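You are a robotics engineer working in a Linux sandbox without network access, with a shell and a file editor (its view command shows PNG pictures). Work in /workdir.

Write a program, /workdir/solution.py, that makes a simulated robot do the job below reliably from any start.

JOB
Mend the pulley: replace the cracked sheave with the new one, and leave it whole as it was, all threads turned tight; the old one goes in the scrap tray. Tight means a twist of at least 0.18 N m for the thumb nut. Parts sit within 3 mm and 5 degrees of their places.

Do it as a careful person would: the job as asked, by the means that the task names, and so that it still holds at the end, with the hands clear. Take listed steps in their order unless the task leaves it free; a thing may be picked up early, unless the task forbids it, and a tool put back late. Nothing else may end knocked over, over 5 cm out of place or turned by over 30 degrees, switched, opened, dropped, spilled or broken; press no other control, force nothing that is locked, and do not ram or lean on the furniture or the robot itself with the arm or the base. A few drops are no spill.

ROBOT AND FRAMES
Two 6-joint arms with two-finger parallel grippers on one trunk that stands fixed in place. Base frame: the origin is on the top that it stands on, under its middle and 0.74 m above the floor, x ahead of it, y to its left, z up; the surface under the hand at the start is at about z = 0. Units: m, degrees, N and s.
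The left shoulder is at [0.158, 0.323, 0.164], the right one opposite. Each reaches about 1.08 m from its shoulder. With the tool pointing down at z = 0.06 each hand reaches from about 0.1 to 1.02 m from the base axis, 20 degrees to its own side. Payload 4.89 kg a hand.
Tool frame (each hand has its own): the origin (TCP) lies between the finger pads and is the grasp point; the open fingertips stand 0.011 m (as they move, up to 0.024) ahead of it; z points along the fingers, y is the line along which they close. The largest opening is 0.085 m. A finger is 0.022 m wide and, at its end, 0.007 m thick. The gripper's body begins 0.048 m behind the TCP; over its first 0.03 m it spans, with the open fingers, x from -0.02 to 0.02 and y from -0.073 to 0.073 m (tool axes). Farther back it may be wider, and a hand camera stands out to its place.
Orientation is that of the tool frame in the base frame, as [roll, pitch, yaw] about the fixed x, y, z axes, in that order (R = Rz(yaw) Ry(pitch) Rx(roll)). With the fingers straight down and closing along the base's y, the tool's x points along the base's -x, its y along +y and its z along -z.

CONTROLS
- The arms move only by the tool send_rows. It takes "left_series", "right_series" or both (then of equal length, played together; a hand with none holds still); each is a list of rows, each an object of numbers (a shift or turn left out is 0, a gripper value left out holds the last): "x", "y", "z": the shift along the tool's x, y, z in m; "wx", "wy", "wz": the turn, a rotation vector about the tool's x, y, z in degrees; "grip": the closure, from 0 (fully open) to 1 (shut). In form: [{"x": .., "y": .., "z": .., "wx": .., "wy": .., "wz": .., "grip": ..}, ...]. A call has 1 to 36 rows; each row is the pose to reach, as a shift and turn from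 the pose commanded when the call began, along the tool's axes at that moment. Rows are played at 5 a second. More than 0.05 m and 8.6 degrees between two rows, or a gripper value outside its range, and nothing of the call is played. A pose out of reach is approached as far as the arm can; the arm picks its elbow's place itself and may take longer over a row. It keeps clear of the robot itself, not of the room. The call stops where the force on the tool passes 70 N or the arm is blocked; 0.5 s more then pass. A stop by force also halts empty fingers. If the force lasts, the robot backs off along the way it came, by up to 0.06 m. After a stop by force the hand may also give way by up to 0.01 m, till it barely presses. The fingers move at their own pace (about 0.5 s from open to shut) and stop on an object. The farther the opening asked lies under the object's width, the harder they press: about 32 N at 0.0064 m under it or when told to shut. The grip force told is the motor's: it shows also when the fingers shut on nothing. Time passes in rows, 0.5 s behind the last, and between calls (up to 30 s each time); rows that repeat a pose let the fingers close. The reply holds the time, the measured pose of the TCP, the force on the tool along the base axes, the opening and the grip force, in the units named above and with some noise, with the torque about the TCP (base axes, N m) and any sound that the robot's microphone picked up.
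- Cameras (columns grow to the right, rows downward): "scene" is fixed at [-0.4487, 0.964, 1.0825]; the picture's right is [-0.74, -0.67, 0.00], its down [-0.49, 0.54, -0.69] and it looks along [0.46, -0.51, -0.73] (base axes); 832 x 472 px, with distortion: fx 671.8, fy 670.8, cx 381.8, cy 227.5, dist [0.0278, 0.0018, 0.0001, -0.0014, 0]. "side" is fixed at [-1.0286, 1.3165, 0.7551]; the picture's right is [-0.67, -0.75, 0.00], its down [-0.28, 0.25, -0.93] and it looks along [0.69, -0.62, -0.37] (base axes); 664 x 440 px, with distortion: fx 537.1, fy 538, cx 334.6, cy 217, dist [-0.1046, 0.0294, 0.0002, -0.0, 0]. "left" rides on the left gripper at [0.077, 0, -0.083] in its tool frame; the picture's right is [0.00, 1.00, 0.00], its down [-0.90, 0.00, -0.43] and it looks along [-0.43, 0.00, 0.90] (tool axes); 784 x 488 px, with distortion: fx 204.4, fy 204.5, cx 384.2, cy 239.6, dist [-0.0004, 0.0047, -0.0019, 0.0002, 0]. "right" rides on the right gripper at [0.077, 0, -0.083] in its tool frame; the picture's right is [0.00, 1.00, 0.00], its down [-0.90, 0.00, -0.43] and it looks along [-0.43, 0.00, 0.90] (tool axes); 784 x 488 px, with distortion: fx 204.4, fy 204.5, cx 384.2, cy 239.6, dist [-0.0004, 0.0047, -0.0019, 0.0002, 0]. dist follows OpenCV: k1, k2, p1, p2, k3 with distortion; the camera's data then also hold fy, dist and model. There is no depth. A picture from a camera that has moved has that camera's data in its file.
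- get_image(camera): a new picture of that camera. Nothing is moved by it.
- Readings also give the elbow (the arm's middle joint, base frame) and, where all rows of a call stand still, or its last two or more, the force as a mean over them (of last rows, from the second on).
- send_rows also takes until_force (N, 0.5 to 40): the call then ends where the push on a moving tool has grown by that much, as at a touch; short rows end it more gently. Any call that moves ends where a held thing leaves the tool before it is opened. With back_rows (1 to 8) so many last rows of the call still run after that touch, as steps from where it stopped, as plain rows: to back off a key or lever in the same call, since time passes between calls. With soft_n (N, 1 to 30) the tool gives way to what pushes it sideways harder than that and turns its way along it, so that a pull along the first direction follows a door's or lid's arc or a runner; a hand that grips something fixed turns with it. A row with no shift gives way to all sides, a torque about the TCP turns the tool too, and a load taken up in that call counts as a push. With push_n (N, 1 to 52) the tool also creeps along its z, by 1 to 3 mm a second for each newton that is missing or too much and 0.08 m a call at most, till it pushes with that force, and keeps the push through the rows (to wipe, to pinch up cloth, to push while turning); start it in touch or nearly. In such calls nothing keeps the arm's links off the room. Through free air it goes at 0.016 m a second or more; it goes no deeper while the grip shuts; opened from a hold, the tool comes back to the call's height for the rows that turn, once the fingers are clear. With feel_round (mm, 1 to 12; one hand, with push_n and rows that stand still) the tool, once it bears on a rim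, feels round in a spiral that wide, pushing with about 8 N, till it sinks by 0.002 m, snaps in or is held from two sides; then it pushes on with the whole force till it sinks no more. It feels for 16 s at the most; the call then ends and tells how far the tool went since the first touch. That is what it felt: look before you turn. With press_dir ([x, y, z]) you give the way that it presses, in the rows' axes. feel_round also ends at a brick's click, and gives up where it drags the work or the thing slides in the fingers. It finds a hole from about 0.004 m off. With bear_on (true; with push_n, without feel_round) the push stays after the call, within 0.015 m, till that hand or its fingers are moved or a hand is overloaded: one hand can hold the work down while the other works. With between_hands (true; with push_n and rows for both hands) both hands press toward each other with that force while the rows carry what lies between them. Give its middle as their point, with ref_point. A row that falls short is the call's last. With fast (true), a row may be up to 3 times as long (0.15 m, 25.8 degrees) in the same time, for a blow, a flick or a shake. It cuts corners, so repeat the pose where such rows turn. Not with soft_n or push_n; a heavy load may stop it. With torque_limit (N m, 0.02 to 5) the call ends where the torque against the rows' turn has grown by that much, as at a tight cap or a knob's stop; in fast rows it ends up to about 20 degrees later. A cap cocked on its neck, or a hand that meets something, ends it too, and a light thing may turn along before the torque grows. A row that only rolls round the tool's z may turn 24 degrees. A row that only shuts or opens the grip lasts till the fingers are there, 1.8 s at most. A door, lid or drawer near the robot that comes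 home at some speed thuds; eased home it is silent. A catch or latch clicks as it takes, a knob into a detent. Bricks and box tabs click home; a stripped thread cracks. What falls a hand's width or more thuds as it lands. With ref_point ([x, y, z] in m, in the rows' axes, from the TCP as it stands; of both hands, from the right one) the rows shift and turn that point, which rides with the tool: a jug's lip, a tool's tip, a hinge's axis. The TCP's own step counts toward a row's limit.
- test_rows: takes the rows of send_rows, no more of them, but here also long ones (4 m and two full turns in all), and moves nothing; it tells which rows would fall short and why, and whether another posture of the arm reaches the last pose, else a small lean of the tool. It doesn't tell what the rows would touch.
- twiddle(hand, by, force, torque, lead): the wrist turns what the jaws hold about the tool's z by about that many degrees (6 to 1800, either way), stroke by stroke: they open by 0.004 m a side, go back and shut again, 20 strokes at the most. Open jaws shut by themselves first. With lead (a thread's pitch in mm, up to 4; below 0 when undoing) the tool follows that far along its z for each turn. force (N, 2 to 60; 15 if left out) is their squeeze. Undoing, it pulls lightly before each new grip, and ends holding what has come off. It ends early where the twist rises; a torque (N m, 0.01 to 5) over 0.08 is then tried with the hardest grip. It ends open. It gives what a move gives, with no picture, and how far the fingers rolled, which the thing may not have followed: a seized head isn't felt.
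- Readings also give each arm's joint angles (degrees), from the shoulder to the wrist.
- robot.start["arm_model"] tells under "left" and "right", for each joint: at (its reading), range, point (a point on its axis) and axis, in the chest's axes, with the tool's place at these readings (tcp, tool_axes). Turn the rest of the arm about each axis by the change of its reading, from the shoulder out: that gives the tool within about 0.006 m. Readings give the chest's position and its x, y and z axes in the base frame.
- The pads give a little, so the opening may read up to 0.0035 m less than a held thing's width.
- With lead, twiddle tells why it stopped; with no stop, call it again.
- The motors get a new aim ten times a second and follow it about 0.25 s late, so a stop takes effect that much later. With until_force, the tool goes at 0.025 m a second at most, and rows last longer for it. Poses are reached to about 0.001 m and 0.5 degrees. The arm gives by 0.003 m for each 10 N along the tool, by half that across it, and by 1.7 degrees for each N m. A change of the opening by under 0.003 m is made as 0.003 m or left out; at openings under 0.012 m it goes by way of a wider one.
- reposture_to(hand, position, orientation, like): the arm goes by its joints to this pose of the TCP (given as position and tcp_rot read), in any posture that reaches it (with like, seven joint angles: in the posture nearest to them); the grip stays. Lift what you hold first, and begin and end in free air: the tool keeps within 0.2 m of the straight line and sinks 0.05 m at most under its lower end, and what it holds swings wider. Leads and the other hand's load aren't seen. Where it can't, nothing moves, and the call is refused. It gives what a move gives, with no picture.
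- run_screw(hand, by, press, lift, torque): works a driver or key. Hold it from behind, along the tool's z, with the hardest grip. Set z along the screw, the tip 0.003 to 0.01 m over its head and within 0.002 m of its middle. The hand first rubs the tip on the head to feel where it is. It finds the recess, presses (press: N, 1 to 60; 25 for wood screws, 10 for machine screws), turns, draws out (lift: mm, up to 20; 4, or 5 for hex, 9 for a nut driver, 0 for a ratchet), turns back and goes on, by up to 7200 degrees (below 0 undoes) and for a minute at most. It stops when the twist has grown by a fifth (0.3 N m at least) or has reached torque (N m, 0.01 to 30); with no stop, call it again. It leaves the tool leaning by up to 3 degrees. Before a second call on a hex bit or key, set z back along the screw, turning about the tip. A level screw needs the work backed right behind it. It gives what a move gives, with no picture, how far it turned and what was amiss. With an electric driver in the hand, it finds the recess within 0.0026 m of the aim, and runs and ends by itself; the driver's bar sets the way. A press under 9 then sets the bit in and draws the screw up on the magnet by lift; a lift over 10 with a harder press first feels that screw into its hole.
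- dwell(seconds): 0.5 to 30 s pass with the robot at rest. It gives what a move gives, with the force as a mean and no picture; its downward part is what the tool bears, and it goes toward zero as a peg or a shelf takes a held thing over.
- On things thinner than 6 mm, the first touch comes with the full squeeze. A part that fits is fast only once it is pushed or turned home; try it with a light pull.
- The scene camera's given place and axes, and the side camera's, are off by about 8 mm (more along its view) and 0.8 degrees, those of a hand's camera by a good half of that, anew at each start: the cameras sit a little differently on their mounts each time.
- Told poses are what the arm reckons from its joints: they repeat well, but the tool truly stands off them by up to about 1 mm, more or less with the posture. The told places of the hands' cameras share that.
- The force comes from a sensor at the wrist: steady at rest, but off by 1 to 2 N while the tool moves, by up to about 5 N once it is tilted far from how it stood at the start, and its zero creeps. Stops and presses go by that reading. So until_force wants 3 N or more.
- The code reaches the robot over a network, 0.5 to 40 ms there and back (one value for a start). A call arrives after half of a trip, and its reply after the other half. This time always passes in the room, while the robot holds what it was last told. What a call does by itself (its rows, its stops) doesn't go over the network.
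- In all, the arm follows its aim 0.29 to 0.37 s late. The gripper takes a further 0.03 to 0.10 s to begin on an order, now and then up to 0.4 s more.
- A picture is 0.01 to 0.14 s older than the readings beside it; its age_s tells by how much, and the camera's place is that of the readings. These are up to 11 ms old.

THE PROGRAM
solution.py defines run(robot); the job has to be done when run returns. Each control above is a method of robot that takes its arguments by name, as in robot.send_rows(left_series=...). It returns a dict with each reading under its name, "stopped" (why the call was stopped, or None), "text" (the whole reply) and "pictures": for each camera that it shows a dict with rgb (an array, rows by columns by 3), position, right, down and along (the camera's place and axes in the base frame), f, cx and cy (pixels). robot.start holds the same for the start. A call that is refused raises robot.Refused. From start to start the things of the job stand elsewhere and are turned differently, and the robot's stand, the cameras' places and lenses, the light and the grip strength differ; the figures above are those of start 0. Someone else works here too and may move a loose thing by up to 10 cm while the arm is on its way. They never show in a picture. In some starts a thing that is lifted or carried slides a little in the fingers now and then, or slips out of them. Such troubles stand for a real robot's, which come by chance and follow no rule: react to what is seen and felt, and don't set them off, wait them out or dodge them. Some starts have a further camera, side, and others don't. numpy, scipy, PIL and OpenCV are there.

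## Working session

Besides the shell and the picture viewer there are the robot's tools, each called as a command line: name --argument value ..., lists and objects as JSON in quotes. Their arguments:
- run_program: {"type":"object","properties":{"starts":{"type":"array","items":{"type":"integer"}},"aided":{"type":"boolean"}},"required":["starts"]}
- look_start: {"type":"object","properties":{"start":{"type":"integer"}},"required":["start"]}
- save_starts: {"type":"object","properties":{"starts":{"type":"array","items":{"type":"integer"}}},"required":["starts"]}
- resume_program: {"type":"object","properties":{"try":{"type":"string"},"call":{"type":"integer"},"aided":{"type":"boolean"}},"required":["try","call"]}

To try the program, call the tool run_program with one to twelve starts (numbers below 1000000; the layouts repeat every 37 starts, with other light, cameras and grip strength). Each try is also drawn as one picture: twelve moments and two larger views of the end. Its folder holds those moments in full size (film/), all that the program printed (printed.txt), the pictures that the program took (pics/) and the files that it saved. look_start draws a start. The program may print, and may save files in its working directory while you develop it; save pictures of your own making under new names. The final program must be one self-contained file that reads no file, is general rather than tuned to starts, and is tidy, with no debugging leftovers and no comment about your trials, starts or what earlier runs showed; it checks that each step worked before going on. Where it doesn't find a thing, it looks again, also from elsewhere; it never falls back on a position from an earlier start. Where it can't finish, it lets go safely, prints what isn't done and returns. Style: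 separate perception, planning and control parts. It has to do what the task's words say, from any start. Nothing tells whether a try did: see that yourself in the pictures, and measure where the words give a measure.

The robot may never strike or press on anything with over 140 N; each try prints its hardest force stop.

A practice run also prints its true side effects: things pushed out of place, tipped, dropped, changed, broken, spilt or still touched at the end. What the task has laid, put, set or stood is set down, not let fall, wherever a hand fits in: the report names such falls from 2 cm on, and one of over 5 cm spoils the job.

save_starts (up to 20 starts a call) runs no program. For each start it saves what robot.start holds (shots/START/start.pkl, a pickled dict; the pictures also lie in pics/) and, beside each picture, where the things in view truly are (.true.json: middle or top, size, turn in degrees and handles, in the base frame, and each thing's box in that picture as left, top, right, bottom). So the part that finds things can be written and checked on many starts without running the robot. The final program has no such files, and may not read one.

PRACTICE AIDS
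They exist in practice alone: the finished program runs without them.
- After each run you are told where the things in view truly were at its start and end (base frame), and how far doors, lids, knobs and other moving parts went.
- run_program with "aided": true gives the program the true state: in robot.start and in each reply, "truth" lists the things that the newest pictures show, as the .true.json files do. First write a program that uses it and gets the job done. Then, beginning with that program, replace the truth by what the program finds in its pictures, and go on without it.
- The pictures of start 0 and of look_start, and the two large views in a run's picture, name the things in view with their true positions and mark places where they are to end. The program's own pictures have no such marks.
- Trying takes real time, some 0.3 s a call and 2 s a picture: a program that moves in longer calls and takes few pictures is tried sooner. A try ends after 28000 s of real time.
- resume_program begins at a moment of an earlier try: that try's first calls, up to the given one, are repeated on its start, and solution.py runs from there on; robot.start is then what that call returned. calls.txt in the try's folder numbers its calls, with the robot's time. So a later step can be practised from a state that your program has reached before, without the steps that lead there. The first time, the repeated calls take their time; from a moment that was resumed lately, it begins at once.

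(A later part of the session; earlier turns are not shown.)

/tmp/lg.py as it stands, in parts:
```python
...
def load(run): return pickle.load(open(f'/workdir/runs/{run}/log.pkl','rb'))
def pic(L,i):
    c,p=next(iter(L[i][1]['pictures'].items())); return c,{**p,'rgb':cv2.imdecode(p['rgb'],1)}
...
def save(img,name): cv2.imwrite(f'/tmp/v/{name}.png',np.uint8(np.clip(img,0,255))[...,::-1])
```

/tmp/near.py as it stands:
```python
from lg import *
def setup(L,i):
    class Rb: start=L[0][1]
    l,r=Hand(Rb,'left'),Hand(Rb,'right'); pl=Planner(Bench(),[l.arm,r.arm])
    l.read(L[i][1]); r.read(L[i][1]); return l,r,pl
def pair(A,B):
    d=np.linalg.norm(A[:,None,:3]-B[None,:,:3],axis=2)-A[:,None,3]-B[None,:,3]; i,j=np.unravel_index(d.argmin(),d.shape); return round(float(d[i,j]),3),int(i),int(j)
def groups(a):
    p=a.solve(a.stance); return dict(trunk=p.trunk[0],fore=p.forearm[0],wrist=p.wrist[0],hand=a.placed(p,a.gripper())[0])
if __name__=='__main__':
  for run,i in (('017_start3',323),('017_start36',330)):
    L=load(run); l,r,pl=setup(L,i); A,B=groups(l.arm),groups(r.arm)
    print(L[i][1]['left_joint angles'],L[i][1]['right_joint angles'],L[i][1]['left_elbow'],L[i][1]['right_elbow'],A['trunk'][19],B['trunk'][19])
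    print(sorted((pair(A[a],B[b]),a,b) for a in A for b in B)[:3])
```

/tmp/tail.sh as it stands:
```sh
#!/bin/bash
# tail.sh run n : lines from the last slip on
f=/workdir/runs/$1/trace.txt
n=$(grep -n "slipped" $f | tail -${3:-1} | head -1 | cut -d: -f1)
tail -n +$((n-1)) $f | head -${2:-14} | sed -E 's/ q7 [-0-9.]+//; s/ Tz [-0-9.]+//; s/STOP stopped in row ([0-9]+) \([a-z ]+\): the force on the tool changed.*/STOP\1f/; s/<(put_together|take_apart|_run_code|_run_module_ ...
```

```bash
cd /workdir; sed -n 330,611p src/b_vision.py
```

```text
def rings(shade, inner, outer, z, half=0.0):
    """A probe between two stadium outlines (circles, if half is 0) at a height."""
    points, normals = outline(0, half, 0.02, 0.009)
    core = points - 0.02 * normals + z * UP
    return Probe(shade, core + inner * normals, core + outer * normals)


def border(shade, corners, gap, sides=range(4)):
    """A probe across the sides of a flat four-sided figure."""
    corners = np.array(corners, float)
    inner, outer = [], []
    for i in sides:
        a, b, c = (corners[(i + k) % 4] for k in range(3))
        inward = gap * (c - b) / np.linalg.norm(c - b)
        points = np.linspace(a, b, 14)[1:-1]
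        inner.append(points + inward)
        outer.append(points - inward)
    return Probe(shade, np.vstack(inner), np.vstack(outer))


def oblong(half, z):
    return [(sx * half[0], sy * half[1], z) for sx, sy in ((-1, -1), (-1, 1), (1, 1), (1, -1))]


def probes_for(shape, z):
    """The probes for a part whose underside is at height z."""
    top = z + SHAPES[shape][0].top
    if shape in PLATES:
        probe = rings("warm", PLATE_RADIUS - 0.004, PLATE_RADIUS + 0.004, top, PLATE_HALF)
        off_sheave = np.abs(probe.inner[:, 0]) > 0.015
        return [Probe("warm", probe.inner[off_sheave], probe.outer[off_sheave])]
    if shape == "nut":
        return [rings("warm", 0.009, 0.018, top), rings("warm", 0.009, 0.022, top), rings("light", 0.008, 0, top)]
    if shape == "sheave":
        return [rings("warm", 0.008, 0.015, top), rings("warm", 0.008, 0.021, top),
                rings("light", 0.021, 0.031, top), rings("light", 0.016, 0.002, top)]
    return [rings("light", 0.008, 0.015, top), rings("warm", 0.008, 0.02, top), rings("warm", 0.021, 0.032, top)]


def on_edge(part, tilt):
    """The pose of a part that stands so steeply on its edge on the mat, and its probes."""
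    pose, top = part.resting(part.upset((1, 0, 0), tilt), MAT_TOP), MAT_TOP + part.width - 0.003
    if part.shape == "nut":
        return pose, [rings("warm", 0.003, 0.019, top)]
    if tilt == 90:
        ridge = np.linspace(-1, 1, 7) * (PLATE_HALF if part.is_plate else 0.012)
        inner, outer = (np.array([(x, y, top) for x in ridge for y in (-aside, aside)]) for aside in (0.003, 0.013))
        return pose, [Probe("light" if part.shape == "sheave" else "warm", inner, outer)]
    posed = [(probe.shade, carry(pose, probe.inner), carry(pose, probe.outer)) for probe in probes_for(part.shape, 0)]
    for _, *both in posed:
        for points in both:
            points[:, 2] = np.round(points[:, 2] / 0.005) * 0.005
    return pose, [Probe(*probe) for probe in posed]


MAT_PROBES = [border("dark", oblong(MAT_HALF, MAT_TOP), 0.006)]
EDGE_PROBES = [border("warm", [(-0.3, 0, 0), (0.3, 0, 0), (0.3, -1, 0), (-0.3, -1, 0)], 0.01, [0])]
TRAY_PROBES = [border("red", oblong(TRAY_HALF, TRAY_TOP), 0.005)]
LEAFLET_FACE = [(LEAFLET_LEAN, -LEAFLET_HALF, LEAFLET_TOP), (0, -LEAFLET_HALF, 0),
                (0, LEAFLET_HALF, 0), (LEAFLET_LEAN, LEAFLET_HALF, LEAFLET_TOP)]
LEAFLET_PROBES = [border("light", LEAFLET_FACE, 0.006, [1]), border("light", LEAFLET_FACE, 0.006, [0, 2])]


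def seek(views, probes, centre, span, yaws=(0,), cell=0.002, count=4):
    """The places within `span` of `centre` where the probes answer best, best first."""
    reach = int(max(np.hypot(*p.outer[:, :2].T).max() for p in probes) / cell) + 8
    size = 2 * int(span / cell) + 1
    line = (np.arange(size + 2 * reach) - reach - size // 2) * cell
    plane = np.stack(np.meshgrid(centre[0] + line, centre[1] + line, [0.0], indexing="ij"), -1)[:, :, 0]
    scores = np.zeros((len(yaws), size, size), np.float32)
    for view in views:
        images, levels = shades(view), {}

        def window(shade, point):
            key = (shade, round(point[2], 3))
            if key not in levels:
                pixels = view.project(plane + key[1] * UP)
                levels[key] = np.where(view.shows(pixels), view.sample(pixels, images[shade]), np.nan)
            i, j = np.round(point[:2] / cell).astype(int) + reach
            return levels[key][i:i + size, j:j + size]

        for k, yaw in enumerate(yaws):
            spin = turn("z", yaw).T
            for probe in probes:
                for inner, outer in zip(probe.inner @ spin, probe.outer @ spin):
                    step = window(probe.shade, inner) - window(probe.shade, outer)
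                    step = np.where(step == step, np.clip(step, -1, 1), 0)
                    scores[k] += step / (len(views) * len(probes) * len(probe.inner))
    # A saturated answer is a plateau; smoothing puts the peak in its middle.
    scores = np.array([cv2.GaussianBlur(score, (0, 0), 0.8) for score in scores])
    best, which, found = scores.max(0), scores.argmax(0), []
    for _ in range(count):
        i, j = np.unravel_index(best.argmax(), best.shape)
        found.append(Sighting(float(best[i, j]), *plane[i + reach, j + reach, :2], yaws[which[i, j]]))
        cv2.circle(best, (int(j), int(i)), int(0.02 / cell), -1, -1)
    return found


# ---- Reading the things' poses from pictures -----------------------------------------

FIXED = (1e-6,) * 6
ON_PINS = (0.0006, 0.0006, 0.0002, 0.05, 0.05, 0.6)
ON_THREAD = (0.0002, 0.0002, 0.0005, 0.05, 0.05, 0.05)
ON_TABLE = (0.02, 0.02, 0.001, 0.2, 0.2, 10)
ON_RIM = (0.02, 0.001, 0.02, 0.2, 15, 0.2)
ANY_HEIGHT = (0.02, 0.02, 0.012, 0.5, 0.5, 10)
ANYHOW = (0.02, 0.02, 0.02, 15, 15, 10)


class Perception:
    """Finds the things in views, and notes on the bench where they are."""

    def __init__(self, bench):
        self.bench = bench

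    def stack(self, pose, play=ON_TABLE):
        """The pulley as it now is: its shell, and a body for each part in it."""
        shell = Body("shell", pose, play)
        bodies = {"shell": shell}
        for part in self.bench.at("pulley"):
            seat = shifted(part.seat, part.raised * UP)
            bodies[part] = Body(part.shape, seat, ON_THREAD if part.shape == "nut" else ON_PINS, shell)
        return bodies

    def backdrop(self, without=None):
        """Bodies for what may hide a thing or lie behind it."""
        bodies = [Body(part.shape, part.pose, FIXED) for part in self.bench.at("loose") if part is not without]
        if self.bench.pulley is not None and without != "pulley":
            bodies += self.stack(self.bench.pulley).values()
        return bodies

    def taken(self, sighting, without):
        """Whether something else is known to lie at that place."""
        others = [part.pose for part in self.bench.at("loose", "tray") if part is not without]
        if without != "pulley" and self.bench.pulley is not None:
            others += [self.bench.pulley @ part.seat for part in self.bench.at("pulley")] + [self.bench.pulley]
        return any(apart(pose, flat(sighting.x, sighting.y, 0)) < 0.015 for pose in others)

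    def room(self, views):
        """Find the mat, the leaflet and the walls ahead and to the right."""
        mat = seek(views, MAT_PROBES, (0.25, 0.1), 0.24, np.arange(-12, 13, 2), 0.004, 1)[0]
        if mat.score < 0.3:
            return False
        beyond = (mat.x + MAT_HALF[0] + 0.165, mat.y)
        leaflet = seek(views, LEAFLET_PROBES, beyond, 0.15, np.arange(-14, 15, 2), 0.005, 1)[0]
        if leaflet.score < 0.2:
            return False
        edge = seek(views, EDGE_PROBES, (mat.x + 0.1, mat.y - EDGE_RIGHT), 0.06, cell=0.004, count=1)[0]
        self.bench.walls = mat.x + WALL_AHEAD, (edge.y if edge.score > 0.3 else mat.y - EDGE_RIGHT) - WALL_BEYOND
        self.bench.mat = flat(mat.x, mat.y, 0, mat.yaw)
        self.bench.leaflet = flat(leaflet.x, leaflet.y, 0, leaflet.yaw)
        return True

    def tray(self, view, centre, span):
        tray = seek([view], TRAY_PROBES, centre, span, np.arange(0, 180, 5), 0.003, 1)[0]
        if tray.score > 0.45:
            self.bench.tray = flat(tray.x, tray.y, 0, tray.yaw)
        return tray.score > 0.45

    def pulley(self, view, centre, span, play=ON_TABLE, also=()):
        """Find the pulley; gives its bodies and their edges, or None. `also` is fitted with it."""
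        bench = self.bench
        level = bench.plate_levels()[-1]
        known = 90.0 if bench.pulley is None else yaw_of(bench.pulley)
        guesses = [] if bench.pulley is None else [Sighting(1.0, *bench.pulley[:2, 3], known)]
        sightings = seek([view], probes_for("shell", MAT_TOP + level), centre, span, known + np.arange(-90, 90, 5))
        for sighting in [s for s in sightings if s.score > 0.3 and not self.taken(s, "pulley")] + guesses:
            foot = bench.ground((sighting.x, sighting.y))
            bodies = self.stack(flat(sighting.x, sighting.y, foot, sighting.yaw), play)
            free = [*bodies.values(), *also]
            edges = fit([view], free + self.backdrop("pulley"), free, (7, 4, 2.5, 1.5))
            top = max((b for b in bodies.values() if b.shape in PLATES), key=lambda b: b.pose[2, 3])
            if top.support > 0.6 and top.seen > 25 and abs(bodies["shell"].offset[2]) < 0.003 + play[2]:
                self.note_pulley(bodies)
                return bodies, edges
        return None

    def note_pulley(self, bodies):
        pose = bodies["shell"].pose
        self.bench.pulley = flat(*pose[:3, 3], yaw_of(pose))
        for part in self.bench.at("pulley"):
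            part.pose = flat(*bodies[part].pose[:3, 3], yaw_of(bodies[part].pose))

    def sightings(self, view, part, centre, span, height=MAT_TOP):
        """Likely places of a part that lies at this height."""
        known = 90.0 if part.pose is None else yaw_of(part.pose)
        yaws = known + np.arange(-90, 90, 5) if part.is_plate else (known,)
        found = seek([view], probes_for(part.shape, height), centre, span, yaws, count=6)
        return [s for s in found if s.score > 0.35 and (height > MAT_TOP or not self.taken(s, part))]

    def part(self, view, part, centre, span, play=ON_TABLE):
        """Find a part that lies flat on the table; gives its body and edges, or None."""
        for sighting in self.sightings(view, part, centre, span):
            foot = self.bench.ground((sighting.x, sighting.y))
            body = Body(part.shape, flat(sighting.x, sighting.y, foot, sighting.yaw), play)
            edges = fit([view], [body] + self.backdrop(part), [body], (6, 4, 2.5, 1.5))
            if body.support > 0.55 and exposure(view, body, part) > 0.45 and abs(body.offset[2]) < 0.004 + play[2]:
                part.pose, part.askew = flat(*body.pose[:3, 3], yaw_of(body.pose)), False
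                return {part: body}, edges
        return None

    def guesses(self, view, part, centre, span):
        """Poses from which to fit a part that may lie anyhow, each with its play."""
        ground, nut = self.bench.ground, part.shape == "nut"
        leans = [np.eye(4), *(part.upset(axis, degrees) for axis in np.eye(3)[:2] for degrees in (-22, 22))]
        for height in (MAT_TOP, 0.015, 0.037, 0.062):
            for _, x, y, yaw in self.sightings(view, part, centre, span, height)[:2]:
                if nut and height == MAT_TOP:
                    yield flat(x, y, ground((x, y))) @ part.upset((1, 0, 0), 180), ON_TABLE
                yield from ((flat(x, y, height, yaw) @ lean, ANYHOW) for lean in leans)
        for tilt, play in ((90, ON_RIM), (62, ANYHOW))[:1 if nut else 2]:
            pose, probes = on_edge(part, tilt)
            for sighting in seek([view], probes, centre, span, (0,) if nut else range(0, 360, 5), count=5):
                score, x, y, found_yaw = sighting
                if score > 0.25 and not self.taken(sighting, part):
                    for yaw in range(0, 360, 30) if nut else (found_yaw,):
                        yield flat(x, y, ground((x, y)) - MAT_TOP, yaw) @ pose, play

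    def part_anyhow(self, view, part, centre, span):
        """Find a part that may also lean on other things, lie on them or be upset; True if it is found."""
        ground, others, last = self.bench.ground, self.backdrop(part), part.pose
        guesses = [(last, ANYHOW)] if part.askew else []
        found = self.part(view, part, centre, span)
        if found and found[0][part].support > 0.78 and not part.fallen:
            return True

        def fitted(guess, play):
            """The worth of the best pose near a guess, and that pose. Lying steadily counts in its favour."""
            body = Body(part.shape, guess, play)
            fit([view], [body] + others, [body], (10, 7, 5, 3, 2, 1.5))
            afloat = part.heights(body.pose)[0] - ground(body.pose[:2, 3])
            propped = afloat < 0.003 or intrudes(body, others, 0.014)
            exposed = exposure(view, body, part)
            if (not -0.006 < afloat < (0.08 if propped else 0.012) or intrudes(body, others) or is_double(view, body, others)
                    or exposed < 0.45 or play is ON_RIM and body.support < 0.69):
                return 0.0, None
            return body.support * min(exposed / 0.7, 1) + (0.15 * propped if play is ANYHOW else 0.3), body.pose

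        level = found and not intrudes(found[0][part], others, 0.004)
        fits = itertools.starmap(fitted, [*guesses, *self.guesses(view, part, centre, span)])
        _, pose = max((found[0][part].support + 0.25 if level else 0.76, None), *fits, (0.0, None), key=lambda fit: fit[0])
        if pose is not None:
            foot = ground(pose[:2, 3])
            part.askew = bool(tilt_of(pose) > 5 or pose[2, 3] > foot + 0.004)
            part.pose = part.turned_like(pose, last) if part.askew else flat(*pose[:2, 3], foot, yaw_of(pose))
        return bool(found) or pose is not None

    def is_discoloured(self, view, sheave):
        """Whether a sheave's face has the cracked one's dull yellow instead of white."""
        ring, _ = outline(0, 0, 0.018, 0.003)
        pixels = view.project(carry(sheave.pose, ring + SHEAVE_TOP * UP))[None]
        colours = view.sample(pixels)[view.shows(pixels)]
        return len(colours) > 10 and np.median(colours[:, 2] / (colours[:, 1] + 1)) < 0.7

    def in_hand(self, view, part, grip):
        """A body for the held part, which may have slid or swung between the pads."""
        slide = 0.001 if part.shape == "nut" else 0.003
        body = Body(part.shape, grip, (0.003, 0.0004, slide, 0.3, 4, 0.5), Body("tool", view.tool, FIXED))
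        fit([view], [body] + self.backdrop(), [body], (6, 4, 2.5, 1.5))
        return body

    def calibrate(self, findings):
        """Fit a hand camera's mount to several views of one thing; False if they disagree.

        Each finding is a view with the bodies and edges that were found in it.
        """
        views, bodies = [view for view, _, _ in findings], findings[0][1]
        same = {body: bodies[key] for _, own, _ in findings for key, body in own.items()}
        edges = [e._replace(body=same[e.body]) for _, _, own in findings for e in own]
        mount = views[0].mount
        before, free = mount.offset, [*bodies.values(), mount]
        for body in bodies.values():
            body.play[2] = min(body.play[2], 0.0007)
        for spread in (50, 50, 10, 4, 2):
            refine(edges, free, spread)
        edges = fit(views, list(bodies.values()), free, (2.5, 1.5))
        shares = [np.mean(np.concatenate([np.abs(misfit(e)) < 0.9 for e in edges if e.view is view])) for view in views]
        agreed = min(shares) > 0.6 and np.all(np.abs(mount.offset) < 3.5 * mount.play)
        if not agreed:
            mount.offset = before
        return agreed
```

```bash
cd /workdir; cat runs/027_start37/printed.txt | cut -c1-160 | tail -8; bash /tmp/tail.sh 027_start37 26; echo; cat runs/027_start13/printed.txt | cut -c1-160| tail -5; bash /tmp/tail.sh 027_start13 26; cat /tmp/lastp.py; cat /tmp/lg.py
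```

```text
Mishap: the left hand fell short.
Mishap: the first thumb nut slipped from the fingers.
Mishap: the second thumb nut slipped from the fingers.
Mishap: the outer cheek slipped from the fingers.
Mishap: the upper sheave slipped from the fingers.
Mishap: the middle plate slipped from the fingers.
Mishap: the lower sheave slipped from the fingers.
Stopped: the lower sheave can't be found. Not done: put the cracked sheave in the scrap tray; put the pulley together with the new sheave; turn the thumb nuts t
249 r go<travel<view_of<find_tray 1 t535 [0.1293,0.1159,0.1197] F [-0.3,-0.1,-0.4] op 0.064 
## Mishap: the lower sheave slipped from the fingers.
250 r go<travel<view_of<fell_home 14 t538 [0.1139,0.123,0.1066] F [0.1,-0.3,-0.1] op 0.0852 
251 PIC right look<view_of<fell_home<find_part
 pulley [ 0.1325 0.1417 0.0023 124.9832] shell 0.77/146 e(-0.3 -0.5 -0.2 -0.0); crack 0.04/104 e(1.3 48.2 14.2 tilt146)
252 r go<travel<view_of<inspect 3 t540 [0.1058,0.1021,0.1282] F [0.0,-0.1,-0.3] op 0.0852 
253 PIC right look<view_of<inspect<find_part
 sightings lower sheave [(0.413,0.098,0.169,124.6),(0.384,0.132,0.075,124.6),(0.352,0.168,0.045,124.6)]
 part None None
 ANYHOW lower sheave False False [0.13 0.115 0.007] tilt 0 | true [([0.132,0.094,0.023],146)]
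254 r go<travel<look_round<find_part 1 t542 [0.1067,0.1018,0.1248] F [-0.1,-0.3,-0.2] op 0.0852 
255 PIC right look<look_round<find_part<scrap_old_sheave
 sightings lower sheave [(0.421,0.098,0.169,124.6),(0.395,0.132,0.075,124.6)]
 part None None
 ANYHOW lower sheave False False [0.13 0.115 0.007] tilt 0 | true [([0.132,0.094,0.023],146)]
256 r go<travel<look_round<find_part 13 t547 [0.1156,0.1391,0.1255] F [-0.1,-0.6,0.0] op 0.0852 
257 PIC right look<look_round<find_part<scrap_old_sheave
 sightings lower sheave [(0.429,0.13,0.079,124.6),(0.35,0.096,0.169,124.6)]
 part None None
 ANYHOW lower sheave False False [0.13 0.115 0.007] tilt 0 | true [([0.132,0.094,0.023],146)]
258 r go<travel<look_round<find_part 14 t551 [0.1555,0.1223,0.1255] F [-0.3,-0.2,0.1] op 0.0852 
259 PIC right look<look_round<find_part<scrap_old_sheave
 sightings lower sheave [(0.366,0.134,0.077,124.6),(0.361,0.166,0.119,124.6)]
 part None None
 ANYHOW lower sheave False False [0.13 0.115 0.007] tilt 0 | true [([0.132,0.094,0.023],146)]
260 r go<travel<look_round<find_part 13 t556 [0.1365,0.0892,0.1248] F [-0.1,0.0,-0.4] op 0.0852 

Mishap: the outer cheek slipped from the fingers.
Mishap: the fingers didn't shut on the outer cheek.
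Mishap: the fingers met something on their way to the outer cheek.
Mishap: the lower sheave slipped from the fingers.
Stopped: the lower sheave can't be found. Not done: put the cracked sheave in the scrap tray; put the pulley together with the new sheave; turn the thumb nuts t
219 r go<travel<view_of<find_tray 2 t446 [0.1676,0.0835,0.1123] F [-0.6,0.7,0.1] op 0.064 
## Mishap: the lower sheave slipped from the fingers.
220 r go<travel<view_of<fell_home 18 t451 [0.1522,0.112,0.106] F [-0.4,-0.2,0.0] op 0.0848 
221 PIC right look<view_of<fell_home<find_part
 pulley [ 0.1721 0.1321 0.003 89.0808] shell 0.82/161 e(0.4 -0.4 0.5 0.1); crack 0.14/106 e(4.0 17.4 3.0 tilt90)
222 r go<travel<view_of<inspect 11 t454 [0.1444,0.096,0.1278] F [-0.3,0.7,-0.4] op 0.0848 
223 PIC right look<view_of<inspect<find_part
 sightings lower sheave [(0.459,0.16,0.176,92.8),(0.359,0.168,0.088,92.8)]
 part None None
 ANYHOW lower sheave False False [0.168 0.082 0.007] tilt 0 | true [([0.169,0.115,0.038],90)]
224 r go<travel<look_round<find_part 7 t457 [0.1415,0.0754,0.1255] F [-0.3,0.4,-0.2] op 0.0848 
225 PIC right look<look_round<find_part<scrap_old_sheave
 sightings lower sheave [(0.462,0.158,0.174,92.8)]
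 part None None
 ANYHOW lower sheave False False [0.168 0.082 0.007] tilt 0 | true [([0.169,0.115,0.038],90)]
226 r go<travel<look_round<find_part 12 t462 [0.1604,0.1085,0.1255] F [-0.8,0.4,-0.1] op 0.0848 
227 PIC right look<look_round<find_part<scrap_old_sheave
 sightings lower sheave [(0.487,0.17,0.088,92.8),(0.395,0.16,0.178,92.8)]
 part None None
 ANYHOW lower sheave False False [0.168 0.082 0.007] tilt 0 | true [([0.169,0.115,0.038],90)]
228 r go<travel<look_round<find_part 13 t466 [0.1949,0.0893,0.1255] F [-0.4,0.2,0.1] op 0.0848 
229 PIC right look<look_round<find_part<scrap_old_sheave
 sightings lower sheave [(0.391,0.16,0.178,92.8),(0.367,0.168,0.076,92.8),(0.366,0.188,0.092,92.8)]
 part None None
 ANYHOW lower sheave False False [0.168 0.082 0.007] tilt 0 | true [([0.169,0.115,0.038],90)]
230 r go<travel<look_round<find_part 13 t471 [0.1749,0.0561,0.125] F [-0.6,0.6,0.2] op 0.0848 
from lg import *
ims=[]
for run in sys.argv[1:]:
    L=load(run); idx=[i for i in range(1,len(L)) if L[i][0]=='get_image']
    for i in idx[-2:]:
        c,p=pic(L,i); ims.append(p['rgb'][60:400,140:640])
rows=[np.hstack(ims[k:k+2]) for k in range(0,len(ims),2)]
save(np.vstack(rows),'last')
import pickle,sys,cv2,numpy as np
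sys.path.insert(0,'/tmp')
from sol import *
np.set_printoptions(precision=4,suppress=True,linewidth=200)
def load(run): return pickle.load(open(f'/workdir/runs/{run}/log.pkl','rb'))
def pic(L,i):
    c,p=next(iter(L[i][1]['pictures'].items())); return c,{**p,'rgb':cv2.imdecode(p['rgb'],1)}
def view(L,i,mount=(0,)*6):
    c,p=pic(L,i); r=L[i][1]
    if c in('scene','side'): return View(p)
    m=Body("camera", CAMERA_MOUNT, (0.004, 0.004, 0.004, 0.5, 0.5, 0.5)); m.offset=np.array(mount)/[1e3,1e3,1e3,57.3,57.3,57.3]
    j=i
    while c+'_position' not in L[j][1]: j-=1
    r=L[j][1]
    return View(p,frame(r[c+'_position'],Rotation.from_euler('xyz',r[c+'_tcp_rot'],degrees=True).as_matrix()),m,r[c+'_opening'])
def truth(L,i):
    t=L[i][1]['truth']; return t['things'] if isinstance(t,dict) else t
def save(img,name): cv2.imwrite(f'/tmp/v/{name}.png',np.uint8(np.clip(img,0,255))[...,::-1])
```

```bash
cd /tmp; cat > /tmp/lastq.py <<'E'
from lg import *
import re
rows=[]
for a in sys.argv[1:]:
    run,*ids=a.split(':')
    L=load(run); ims=[]
    for i in ids:
        c,p=pic(L,int(i)); im=p['rgb'][100:340,230:550]
        ims.append(cv2.resize(im,None,fx=1.5,fy=1.5,interpolation=cv2.INTER_CUBIC))
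    rows.append(np.hstack(ims))
save(np.vstack(rows),'last')
E
python /tmp/lastq.py 027_start37:251:253:259 027_start13:221:223:229
```

```text
(no output)
```

View /tmp/v/last.png

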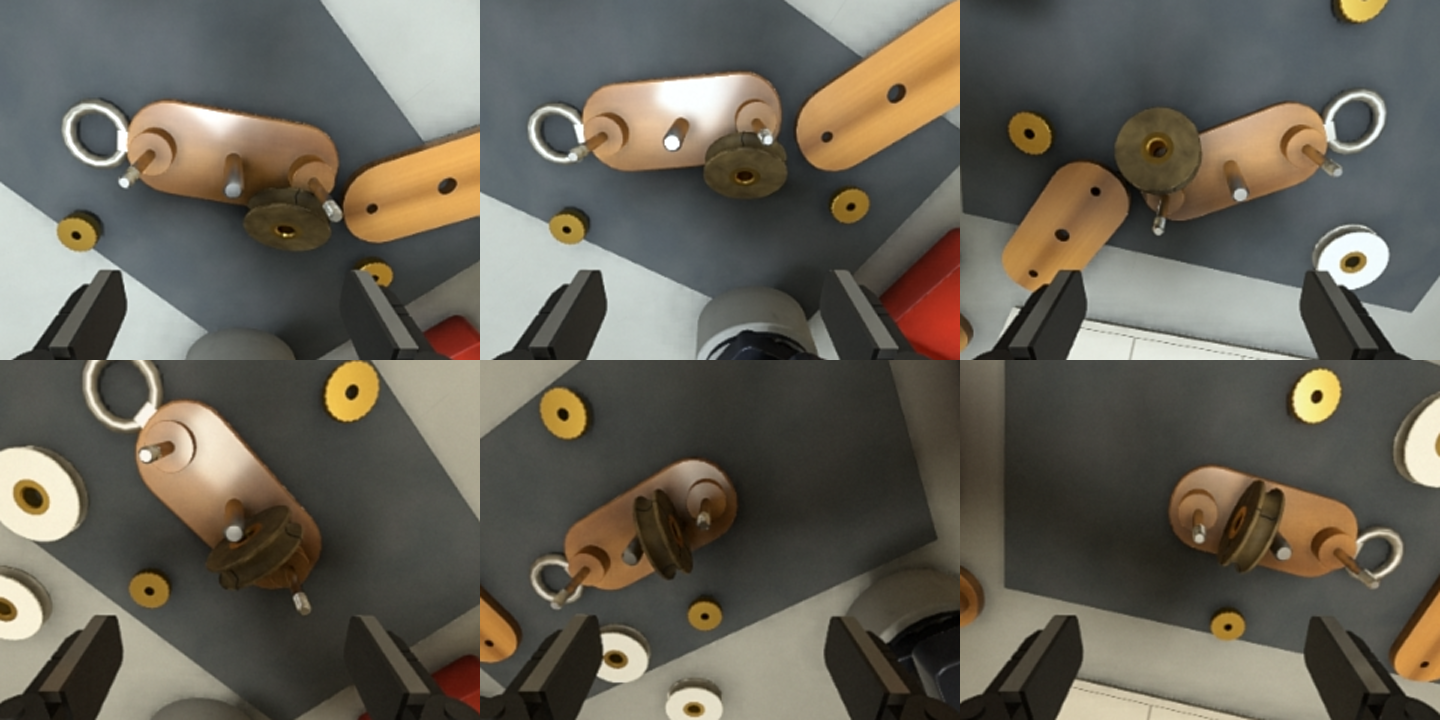

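```bash
cd /workdir; sed -n 1,329p src/b_vision.py
```

```text
# ======================================================================================
# Perception
# ======================================================================================

CAMERA_MOUNT = frame((0.077, 0.0, -0.0824),
                     np.array([[0.0, -0.9026, -0.4305], [1.0, 0.0, 0.0], [0.0, -0.4305, 0.9026]]))

# The mix of red, green and blue that is greater in the first stuff than in the second.
WARM, BRIGHT, YELLOW = (1.0, 0.0, -1.0), (0.4, 0.4, 0.4), (-1.3, 1.9, -0.6)
CONTRAST = {
    ("wood", "ground"): WARM, ("wood", "steel"): WARM, ("wood", "hole"): (1.0, 0.3, -0.3),
    ("wood", "olive"): (1.0, 0.0, 0.0),
    ("brass", "ground"): WARM, ("brass", "steel"): WARM, ("brass", "white"): WARM,
    ("brass", "hole"): (0.7, 0.6, -0.3), ("brass", "olive"): (0.6, 0.6, 0.0),
    ("brass", "wood"): YELLOW,
    ("white", "ground"): BRIGHT, ("white", "wood"): (0.0, 0.2, 1.0), ("white", "olive"): BRIGHT,
    ("olive", "ground"): (0.0, 1.6, -1.6),
    ("brass", "knurl"): (0.0, 1.0, -0.3), ("white", "groove"): BRIGHT,
}
STUFFS = ["ground", "hole", "wood", "brass", "steel", "white", "olive", "knurl", "groove", "mirror"]
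# On its rim a nut mirrors the table and a sheave's faces are in shade: from this cosine of the tilt down.
DIM_FACES = {"brass": 0.6, "white": 0.3, "olive": 0.3}
FLANKS = {"brass": "knurl", "white": "groove", "olive": "groove"}
MIXES = np.zeros((len(STUFFS), len(STUFFS), 3))
for (_more, _less), _mix in CONTRAST.items():
    MIXES[STUFFS.index(_more), STUFFS.index(_less)] = _mix
    MIXES[STUFFS.index(_less), STUFFS.index(_more)] = np.negative(_mix)


def finger_tip(opening):
    """How far the fingertips stand ahead of the TCP at this opening."""
    swing = 0.0375 - (0.085 - opening) / 2
    return 0.0105 + np.sqrt(0.0571 ** 2 - swing ** 2) - 0.043


def box_corners(*spans):
    return np.array(list(itertools.product(*spans)))


def balance_white(rgb):
    """The picture with its colour cast taken out, judged by its greyest parts."""
    image = np.asarray(rgb, np.float32)
    pixels = cv2.resize(image, None, fx=0.125, fy=0.125, interpolation=cv2.INTER_AREA).reshape(-1, 3)
    pixels = pixels[(pixels.min(1) > 35) & (pixels.max(1) < 245)]
    if len(pixels) < 50:
        return image
    hue = np.log(pixels / pixels[:, 1:2])
    cast = np.array([0.06, 0.0, -0.1])
    for width in (0.15, 0.08, 0.05, 0.04):
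        weight = np.exp(-0.5 * ((hue - cast) ** 2).sum(1) / width ** 2) + 1e-9
        cast = weight @ hue / weight.sum()
    return image * np.exp(-cast).astype(np.float32)


class View:
    """A picture and where it was taken from. For a hand's camera that is tool and mount."""

    def __init__(self, picture, tool=None, mount=None, opening=None):
        self.image = balance_white(picture["rgb"])
        self.focal = np.array([picture["f"], picture.get("fy", picture["f"])])
        self.centre = np.array([picture["cx"], picture["cy"]])
        self.dist = list(picture.get("dist", [0.0] * 5))
        axes = np.array([picture[name] for name in ("right", "down", "along")]).T
        self.told = frame(picture["position"], axes)
        self.tool, self.mount = tool, mount
        self.clear = np.ones(self.image.shape[:2], np.uint8)
        if tool is not None:
            self.mask_gripper(opening)

    @property
    def pose(self):
        return self.told if self.tool is None else self.tool @ self.mount.pose

    def project(self, points):
        """Pixels of base-frame points; those outside the lens's field land far off."""
        local = carry(inverse(self.pose), points)
        x, y = np.moveaxis(local[..., :2] / np.maximum(local[..., 2:], 1e-3), -1, 0)
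        r2 = x * x + y * y
        k1, k2, p1, p2, k3 = self.dist
        gain = 1 + r2 * (k1 + r2 * (k2 + r2 * k3))
        bent = np.stack([x * gain + 2 * p1 * x * y + p2 * (r2 + 2 * x * x),
                         y * gain + 2 * p2 * x * y + p1 * (r2 + 2 * y * y)], -1)
        field = 1.3 * ((self.centre / self.focal) ** 2).sum()
        return np.where((r2 < field)[..., None], bent * self.focal + self.centre, -1e4)

    def mask_gripper(self, opening):
        tip, inner = finger_tip(opening), opening / 2
        blocks = [box_corners((-0.022, 0.022), (-0.04, 0.04), (-0.066, -0.054))]
        for side in (-1, 1):
            pad = box_corners((-0.0125, 0.0125), (side * (inner - 0.0005), side * (inner + 0.009)),
                              (tip - 0.04, tip + 0.001))
            knuckle = box_corners((-0.016, 0.016), (side * inner, side * (inner + 0.024)),
                                  (tip - 0.05, tip - 0.03))
            root = box_corners((-0.021, 0.021), (side * 0.005, side * 0.075), (-0.066, -0.056))
            blocks += [np.vstack([pad, knuckle]), np.vstack([knuckle, root])]
        for block in blocks:
            local = carry(inverse(self.mount.pose), block)
            pixels = local[:, :2] / np.maximum(local[:, 2:], 0.005) * self.focal + self.centre
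            cv2.fillConvexPoly(self.clear, cv2.convexHull(np.int32(np.round(pixels))), 0)
        self.clear = cv2.erode(self.clear, np.ones((5, 5), np.uint8))

    def sample(self, pixels, image=None):
        return cv2.remap(self.image if image is None else image, np.float32(pixels), None,
                         cv2.INTER_LINEAR, borderMode=cv2.BORDER_CONSTANT)

    def shows(self, pixels):
        return self.sample(pixels, self.clear * np.uint8(255)) == 255


# ---- Fitting bodies to the edges in pictures -----------------------------------------

def outline(x, half, radius, step):
    """Points round a stadium in its plane, and the outward normals there."""
    angles = (np.arange(n := max(16, 2 * int(np.pi * radius / step))) + 0.5) * 2 * np.pi / n + np.pi / 2
    normals = np.stack([np.cos(angles), np.sin(angles), 0 * angles], 1)
    points = radius * normals + np.outer(x + half * np.sign(normals[:, 0]), (1, 0, 0))
    if half:
        along = np.linspace(x - half, x + half, int(2 * half / step))
        for side in (-1, 1):
            points = np.vstack([points, np.outer(along, (1, 0, 0)) + (0, side * radius, 0)])
            normals = np.vstack([normals, np.tile((0, side, 0), (len(along), 1))])
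    return points, normals


def entry_depth(solid, eye, rays):
    """How far along each ray the solid begins, in its own frame; inf where it is missed."""
    rays = np.where(np.abs(rays) < 1e-9, 1e-9, rays)

    def slab(axis, low, high):
        a, b = (low - eye[axis]) / rays[:, axis], (high - eye[axis]) / rays[:, axis]
        return np.minimum(a, b), np.maximum(a, b)

    spans = []
    for x in {solid.x - solid.half, solid.x + solid.half}:
        start = eye[:2] - (x, 0)
        a, b = (rays[:, :2] ** 2).sum(1), rays[:, :2] @ start
        square = b * b - a * (start @ start - solid.radius ** 2)
        root = np.sqrt(np.maximum(square, 0))
        spans.append((np.where(square > 0, (-b - root) / a, np.inf), (-b + root) / a))
    if solid.half:
        (x0, x1), (y0, y1) = slab(0, solid.x - solid.half, solid.x + solid.half), slab(1, -solid.radius, solid.radius)
        spans.append((np.maximum(x0, y0), np.minimum(x1, y1)))
    z0, z1 = slab(2, solid.bottom, solid.top)
    depths = [np.where(np.maximum(a, z0) < np.minimum(b, z1), np.maximum(a, z0), np.inf) for a, b in spans]
    return np.min(depths, 0)


def first_hit(bodies, eye, targets):
    """The stuff that is seen toward each target, and its depth (1 is at the target)."""
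    depth, stuff = np.full(len(targets), np.inf), np.zeros(len(targets), int)
    for body in bodies:
        back = inverse(body.pose)
        own_eye = carry(back, eye)
        rays = carry(back, targets) - own_eye
        for solid in body.solids:
            entry = entry_depth(solid, own_eye, rays)
            hit = (entry < depth) & (entry > 0)
            depth[hit], stuff[hit] = entry[hit], STUFFS.index(solid.stuff)
            spot = own_eye + rays * np.where(hit, entry, 0)[:, None]
            on_face = hit & ((spot[:, 2] > solid.top - 1e-5) | (spot[:, 2] < solid.bottom + 1e-5))
            if abs(back[2, 2]) < DIM_FACES.get(solid.stuff, 0):
                stuff[on_face] = STUFFS.index("ground")
            elif solid.stuff in FLANKS:
                stuff[hit & ~on_face] = STUFFS.index(FLANKS[solid.stuff])
            for x, radius, inside in solid.marks:
                stuff[on_face & (np.hypot(spot[:, 0] - x, spot[:, 1]) < radius)] = STUFFS.index(inside)
    return stuff, depth


def intrudes(body, others, sunk=0.0):
    """Whether a body reaches well into any of the others, or would if it sank by so much."""
    solid = body.solids[0]
    rim, _ = outline(solid.x, solid.half, solid.radius - 0.005, 0.006)
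    points = carry(body.pose, np.vstack([rim, rim * 0.6]) + (solid.bottom + solid.top) / 2 * UP) - sunk * UP
    for other in others:
        x, y, z = carry(inverse(other.pose), points).T
        for solid in other.solids:
            aside = np.hypot(np.maximum(np.abs(x - solid.x) - solid.half, 0), y)
            if solid.radius > 0.01 and np.any((aside < solid.radius) & (z > solid.bottom) & (z < solid.top)):
                return True
    return False


def is_double(view, body, others):
    """Whether a body is one of the others over again, only taken to be a little nearer or farther."""
    solid, eye = body.solids[0], view.pose[:3, 3]
    middle = carry(body.pose, solid.top / 2 * UP)
    sight = (middle - eye) / np.linalg.norm(middle - eye)
    offsets = [carry(other.pose, solid.top / 2 * UP) - middle for other in others if other.solids[0].radius == solid.radius]
    return any(abs(offset @ sight) < 0.03 and np.linalg.norm(np.cross(offset, sight)) < 0.005 for offset in offsets)


def contour(body, eye, step):
    """Points of a body's silhouettes and marks in its frame, with tangents and normals."""
    eye = carry(inverse(body.pose), eye)
    pieces = []
    for solid in body.solids:
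        points, normals = outline(solid.x, solid.half, solid.radius, step)
        facing = ((eye - points) * normals).sum(1) > 0
        for z, side in ((solid.top, 1), (solid.bottom, -1)):
            in_sight = side * (eye[2] - z) > 0
            seen = facing | in_sight
            pieces.append((points[seen] + z * UP, np.cross(UP, normals[seen]), normals[seen] + side * UP))
            for x, radius, _ in solid.marks * bool(in_sight):
                ring, outward = outline(x, 0, radius, step)
                pieces.append((ring + z * UP, np.cross(UP, outward), outward))
        toward = eye[:2] - (solid.x, 0)
        if not solid.half and np.hypot(*toward) > 3 * solid.radius:
            heights = np.arange(solid.bottom + step, solid.top - step / 2, step)
            for side in (-1, 1):
                angle = np.arctan2(*toward[::-1]) + side * np.arccos(solid.radius / np.hypot(*toward))
                normal = np.array([np.cos(angle), np.sin(angle), 0])
                points = (solid.x, 0, 0) + solid.radius * normal + np.outer(heights, UP)
                pieces.append((points, np.tile(UP, (len(points), 1)), np.tile(normal, (len(points), 1))))
    return [np.vstack(column) for column in zip(*pieces)]


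Edges = namedtuple("Edges", "view body points normals pixels weights")


def match_edges(view, body, scene, reach):
    """Find the body's visible edges in the picture, up to `reach` pixels from where they are due."""
    eye, pose = view.pose[:3, 3], body.pose
    pixel_size = np.linalg.norm(eye - pose[:3, 3]) / view.focal[0]
    own, tangents, outward = contour(body, eye, 2.0 * pixel_size)
    points, tangents, outward = carry(pose, own), tangents @ pose[:3, :3].T, outward @ pose[:3, :3].T
    sight = points - eye
    across = np.cross(sight, tangents)
    across *= (np.sign((across * outward).sum(1)) / (np.linalg.norm(across, axis=1) + 1e-12))[:, None]
    across *= np.linalg.norm(sight, axis=1)[:, None] / view.focal[0]
    probes = np.vstack([points + k * across for k in (-1.2, -0.2, 0.2, 1.2)])
    stuff, depth = (a.reshape(4, -1) for a in first_hit(scene, eye, probes))
    mixes = MIXES[stuff[1], stuff[2]]
    due = view.project(points)
    along = view.project(points + 1e-4 * tangents) - due
    along /= np.linalg.norm(along, axis=1)[:, None] + 1e-12
    normals = along[:, ::-1] * (1, -1)
    normals *= np.sign((normals * (view.project(points + across) - due)).sum(1))[:, None]
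    keep = ((stuff[0] == stuff[1]) & (stuff[2] == stuff[3]) & mixes.any(1)
            & (depth[1:3].min(0) > 0.985) & (depth[1] < 1.05))
    keep &= view.shows(due[:, None] + normals[:, None] * np.array([[-2.0], [2.0]])).all(1)
    own, due, along, normals, mixes = (a[keep] for a in (own, due, along, normals, mixes))
    if not len(own):
        return Edges(view, body, own, normals, due, np.zeros(0))

    steps = np.arange(-reach - 1.5, reach + 1.6, 0.5)
    line = due[:, None] + normals[:, None] * steps[:, None]
    colours = sum(view.sample(line + k * along[:, None]) for k in (-0.8, 0, 0.8)) / 3
    profile = cv2.GaussianBlur(np.einsum("nkc,nc->nk", colours, mixes), (5, 1), 1.0, sigmaY=0.01)
    fall = (profile[:, :-4] - profile[:, 4:]) / 2
    steps = steps[2:-2]
    peak = (fall[:, 1:-1] >= fall[:, :-2]) & (fall[:, 1:-1] > fall[:, 2:])
    best = np.argmax(peak * fall[:, 1:-1] * np.exp(-0.5 * (steps[1:-1] / reach) ** 2), 1) + 1
    rows = np.arange(len(own))
    before, here, after = (fall[rows, best + k] for k in (-1, 0, 1))
    found = steps[best] + np.clip(0.25 * (before - after) / np.minimum(before - 2 * here + after, -1e-6), -0.5, 0.5)
    weights = peak[rows, best - 1] * np.clip((here - 2.5) / 8, 0, 1)
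    return Edges(view, body, own, normals, due + normals * found[:, None], weights)


def misfit(edges):
    """How far each edge lies outside its model, in pixels."""
    due = edges.view.project(carry(edges.body.pose, edges.points))
    return ((edges.pixels - due) * edges.normals).sum(1)


def refine(matches, free, spread):
    """One robust Gauss-Newton step on the offsets of the free bodies."""
    column = {body: slice(6 * i, 6 * i + 6) for i, body in enumerate(free)}
    prior = np.concatenate([body.play for body in free]) ** -2
    hessian, gradient = np.diag(prior), -prior * np.concatenate([body.offset for body in free])
    for edges in matches:
        view, points = edges.view, carry(edges.body.pose, edges.points)
        due, errors = view.project(points), misfit(edges)
        slope = np.stack([((view.project(points + 1e-5 * axis) - due) * edges.normals).sum(1) / 1e-5
                          for axis in np.eye(3)], 1)
        jacobian = np.zeros((len(points), len(prior)))
        for body, sign in [(b, 1) for b in edges.body.chain()] + [(view.mount, -1)]:
            if body in column:
                pose = view.pose if body is view.mount else body.pose
                moment = np.cross(points - pose[:3, 3], slope)
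                jacobian[:, column[body]] = sign * np.hstack([slope @ pose[:3, :3], moment @ pose[:3, :3]])
        weights = edges.weights / (1 + (errors / spread) ** 2) ** 2
        hessian += jacobian.T @ (jacobian * weights[:, None])
        gradient += jacobian.T @ (weights * errors)
    step = np.linalg.solve(hessian, gradient)
    for body, where in column.items():
        body.offset = body.offset + step[where]


def fit(views, scene, free, reaches=(5, 3, 2, 1.5)):
    """Move the free bodies till the scene's edges lie on those of the pictures.

    Leaves in each body how many edge points were in sight and the share of them found.
    """
    moving = [body for body in scene if any(link in free for link in body.chain())]
    for reach in reaches:
        matches = [match_edges(view, body, scene, reach) for view in views for body in moving]
        for spread in (reach, reach / 2, reach / 2):
            refine(matches, free, spread)
    for body in moving:
        found = np.concatenate([(np.abs(misfit(e)) < 0.9) & (e.weights > 0.1) for e in matches if e.body is body])
        body.seen, body.support = len(found), found.sum() / max(len(found), 1)
    return matches


def exposure(view, body, part):
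    """The length of the edges of a fitted part that were in sight, over the length of its rim."""
    step = 2.0 * np.linalg.norm(view.pose[:3, 3] - body.pose[:3, 3]) / view.focal[0]
    return body.seen * step / (np.pi * part.width + 4 * PLATE_HALF * part.is_plate)


# ---- Seeking things anywhere in a picture --------------------------------------------

# A shade of the picture is greater at the inner points than at the outer ones.
Probe = namedtuple("Probe", "shade inner outer")
Sighting = namedtuple("Sighting", "score x y yaw")


def shades(view):
    """Four measures of each pixel, scaled so that a clear edge is a step of one or more."""
    red, green, blue = np.moveaxis(cv2.GaussianBlur(view.image, (0, 0), 0.7), 2, 0)
    total, light = red + green + blue + 40, np.log(green + blue + 20) / 0.22
    return {"warm": np.clip(np.minimum(red - blue, 3.5 * (green - blue)) / total, 0, 0.3) / 0.13,
            "red": np.clip((red + blue - 2 * green) / total, 0, 0.4) / 0.2,
            "light": light, "dark": -light}
```

```bash
cat /tmp/sh.py /tmp/reg.py /tmp/fp.py /tmp/crop.py
```

```text
from near import *
from crop import mount
import re,time
def state(run,j,name='outer cheek',nut=0):
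    L=load(run); k=j
    while 'left_position' not in L[k][1]: k-=1
    l,r,pl=setup(L,k); b=pl.bench; T=truth(L,j); tr=open(f'/workdir/runs/{run}/trace.txt').read()
    m=re.findall(r'room True \[(.*?)\] \[(.*?)\]',tr)[-1]; a,c=([float(x) for x in s.split()] for s in m)
    b.mat,b.leaflet=flat(a[0],a[1],0,a[2]),flat(c[0],c[1],0,c[2]); b.walls=(a[0]+.43,a[1]-.69)
    t=[float(x) for x in re.findall(r'tray True \[(.*?)\]',tr)[-1].split()]; b.tray=flat(t[0],t[1],0,t[2])
    sh=[t for t in T if t['name']=='pulley shell'][0]; b.pulley=flat(*sh['centre'][:2],.003,sh['yaw']+180)@frame((.0205,0,0))
    mp=[t for t in T if t['name']=='middle plate']
    if mp and np.linalg.norm(b.pulley[:2,3]-mp[0]['centre'][:2])>.02: b.pulley=b.pulley@frame((-.041,0,0))
    nuts=list(b.nuts)
    for t in T:
        if t['name']=='thumb nut' and t['centre'][2]<.02: n=nuts.pop(); n.place='loose'; n.pose=flat(*t['centre'][:2],t['foot_top_z'][0])
        if t['name']=='sheave' and t['centre'][2]<.015: b.spare.pose=flat(*t['centre'][:2],t['foot_top_z'][0])
    p=b.layers[3]; p.place='lost'; p.fallen=True; t=[t for t in T if t['name']==name][0]; p.pose=flat(*t['centre'][:2],0,t['yaw'])
    Perception(b).part_anyhow(view(L,j,mount(run)),p,p.pose[:2,3],.1); p.place='loose'
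    l.arm.stance=l.arm.rest
    return l,r,pl,p
CASES=[('022_start29',251),('022_start2',204),('022_start9',280),('022_start35',308),('021_start20',128),('021_start35',119)]
if __name__=='__main__':
  for run,j in CASES:
    l,r,pl,p=state(run,j); rel=inverse(pl.bench.pulley)@p.pose
    print(run,'rel',np.round(p.middle(rel)*1e3),'yaw',round(wrap(yaw_of(rel),180)),'tilt',round(tilt_of(p.pose)),'pitch',round(np.degrees(np.arcsin(p.pose[2,0]))),'h',np.round(p.heights(p.pose),3), (lambda s:s and (np.round(carry(inverse(pl.bench.pulley)@s[0],finger_tip(0)*UP)*1e3),round(180-tilt_of(s[0])),np.round(np.linalg.norm(s[1]),3)))(pl.shove(r.arm,p)))
from sh import *
import glob,os,collections
def cases(run):
    n=0
    for line in open(f'/workdir/runs/{run}/trace.txt'):
        m=re.match(r'(\d+) ',line)
        if m: n=int(m.group(1)); cam=line.split()[2] if ' PIC ' in line else None
        m=re.match(r'\s+ANYHOW (outer cheek|new sheave) True .*?\[([-. \d]+)\]',line)
        if m and cam=='right': yield n,m.group(1),[float(x) for x in m.group(2).split()]
for run in sys.argv[1:]:
    L=load(run); res=[]
    for j,name,at in list(cases(run))[:14]:
        try: l,r,pl,p=state(run,j)
        except Exception as e: continue
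        b=pl.bench; T=truth(L,j)
        if name=='new sheave':
            p=b.spare; t=min([t for t in T if t['name']=='sheave'],key=lambda t:np.linalg.norm(np.array(t['centre'])-at))
            p.place='lost'; p.fallen=True; p.askew=False; p.pose=flat(*t['centre'][:2],0); Perception(b).part_anyhow(view(L,j,mount(run)),p,p.pose[:2,3],.1)
        else: t=[t for t in T if t['name']==name][0]
        tt=min(t['tilt'],180-t['tilt']); e=1e3*np.linalg.norm(p.middle(p.pose)-t['centre']); ft=min(tilt_of(p.pose),180-tilt_of(p.pose))
        res.append('%s%s%.0f/%d:%.0f'%('!' if e>5 or abs(ft-tt)>9 else '',name[0],ft,tt,e))
    print(run,*res,flush=True)
from sh import *
import collections,sol
rng=np.random.default_rng(0); n=collections.Counter()
for run in sys.argv[1:]:
    L=load(run); js=[i for i in range(1,60) if L[i][0]=='get_image' and 'right' in L[i][1]['pictures']]
    for j in js[:9]:
        T=truth(L,j)
        if sum(t['name']=='thumb nut' and t['centre'][2]>.05 for t in T)<2: continue
        try: l,r,pl,p=state(run,j)
        except Exception: continue
        b=pl.bench; p.place='pulley'; P=Perception(b); v=view(L,j,mount(run))
        if b.spare.pose is None and any(t['name']=='sheave' and t['centre'][2]<.015 for t in T): continue
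        for shape in ('sheave','cracked sheave','cheek','middle plate','nut'):
            q=Part('x',shape,0,0,'lost'); q.fallen=True; q.pose=flat(*(b.pulley[:2,3]+rng.uniform(-.08,.08,2)),0); n[shape]+=1
            if P.part_anyhow(v,q,q.pose[:2,3],.12): print(run,j,shape,np.round(q.middle(inverse(b.pulley)@q.pose)*1e3),round(tilt_of(q.pose)),flush=True)
print(n)
from lg import *
import re
def mount(run):
    m=re.search(r'calibrate True \[(.*?)\]',open(f'/workdir/runs/{run}/trace.txt').read()); return [float(x) for x in m.group(1).split()]
def crop(run,i,name,R,S=380,flip=None):
    L=load(run); v=view(L,i,mount(run)); c=[t for t in truth(L,i) if t['name']==name and (flip is None or (t['tilt']>90)==flip)][0]
    x,y=np.int32(v.project(np.array(c['centre']))); a=cv2.copyMakeBorder(pic(L,i)[1]['rgb'],R,R,R,R,0)
    return cv2.resize(a[y:y+2*R,x:x+2*R],(S,S),interpolation=cv2.INTER_CUBIC)
if __name__=='__main__':
    save(np.hstack([crop('021_start23',151,'outer cheek',95),crop('021_start26',389,'outer cheek',115),crop('021_start33',152,'sheave',45,flip=True),crop('021_start26',186,'cracked sheave',45)]),'a')
```

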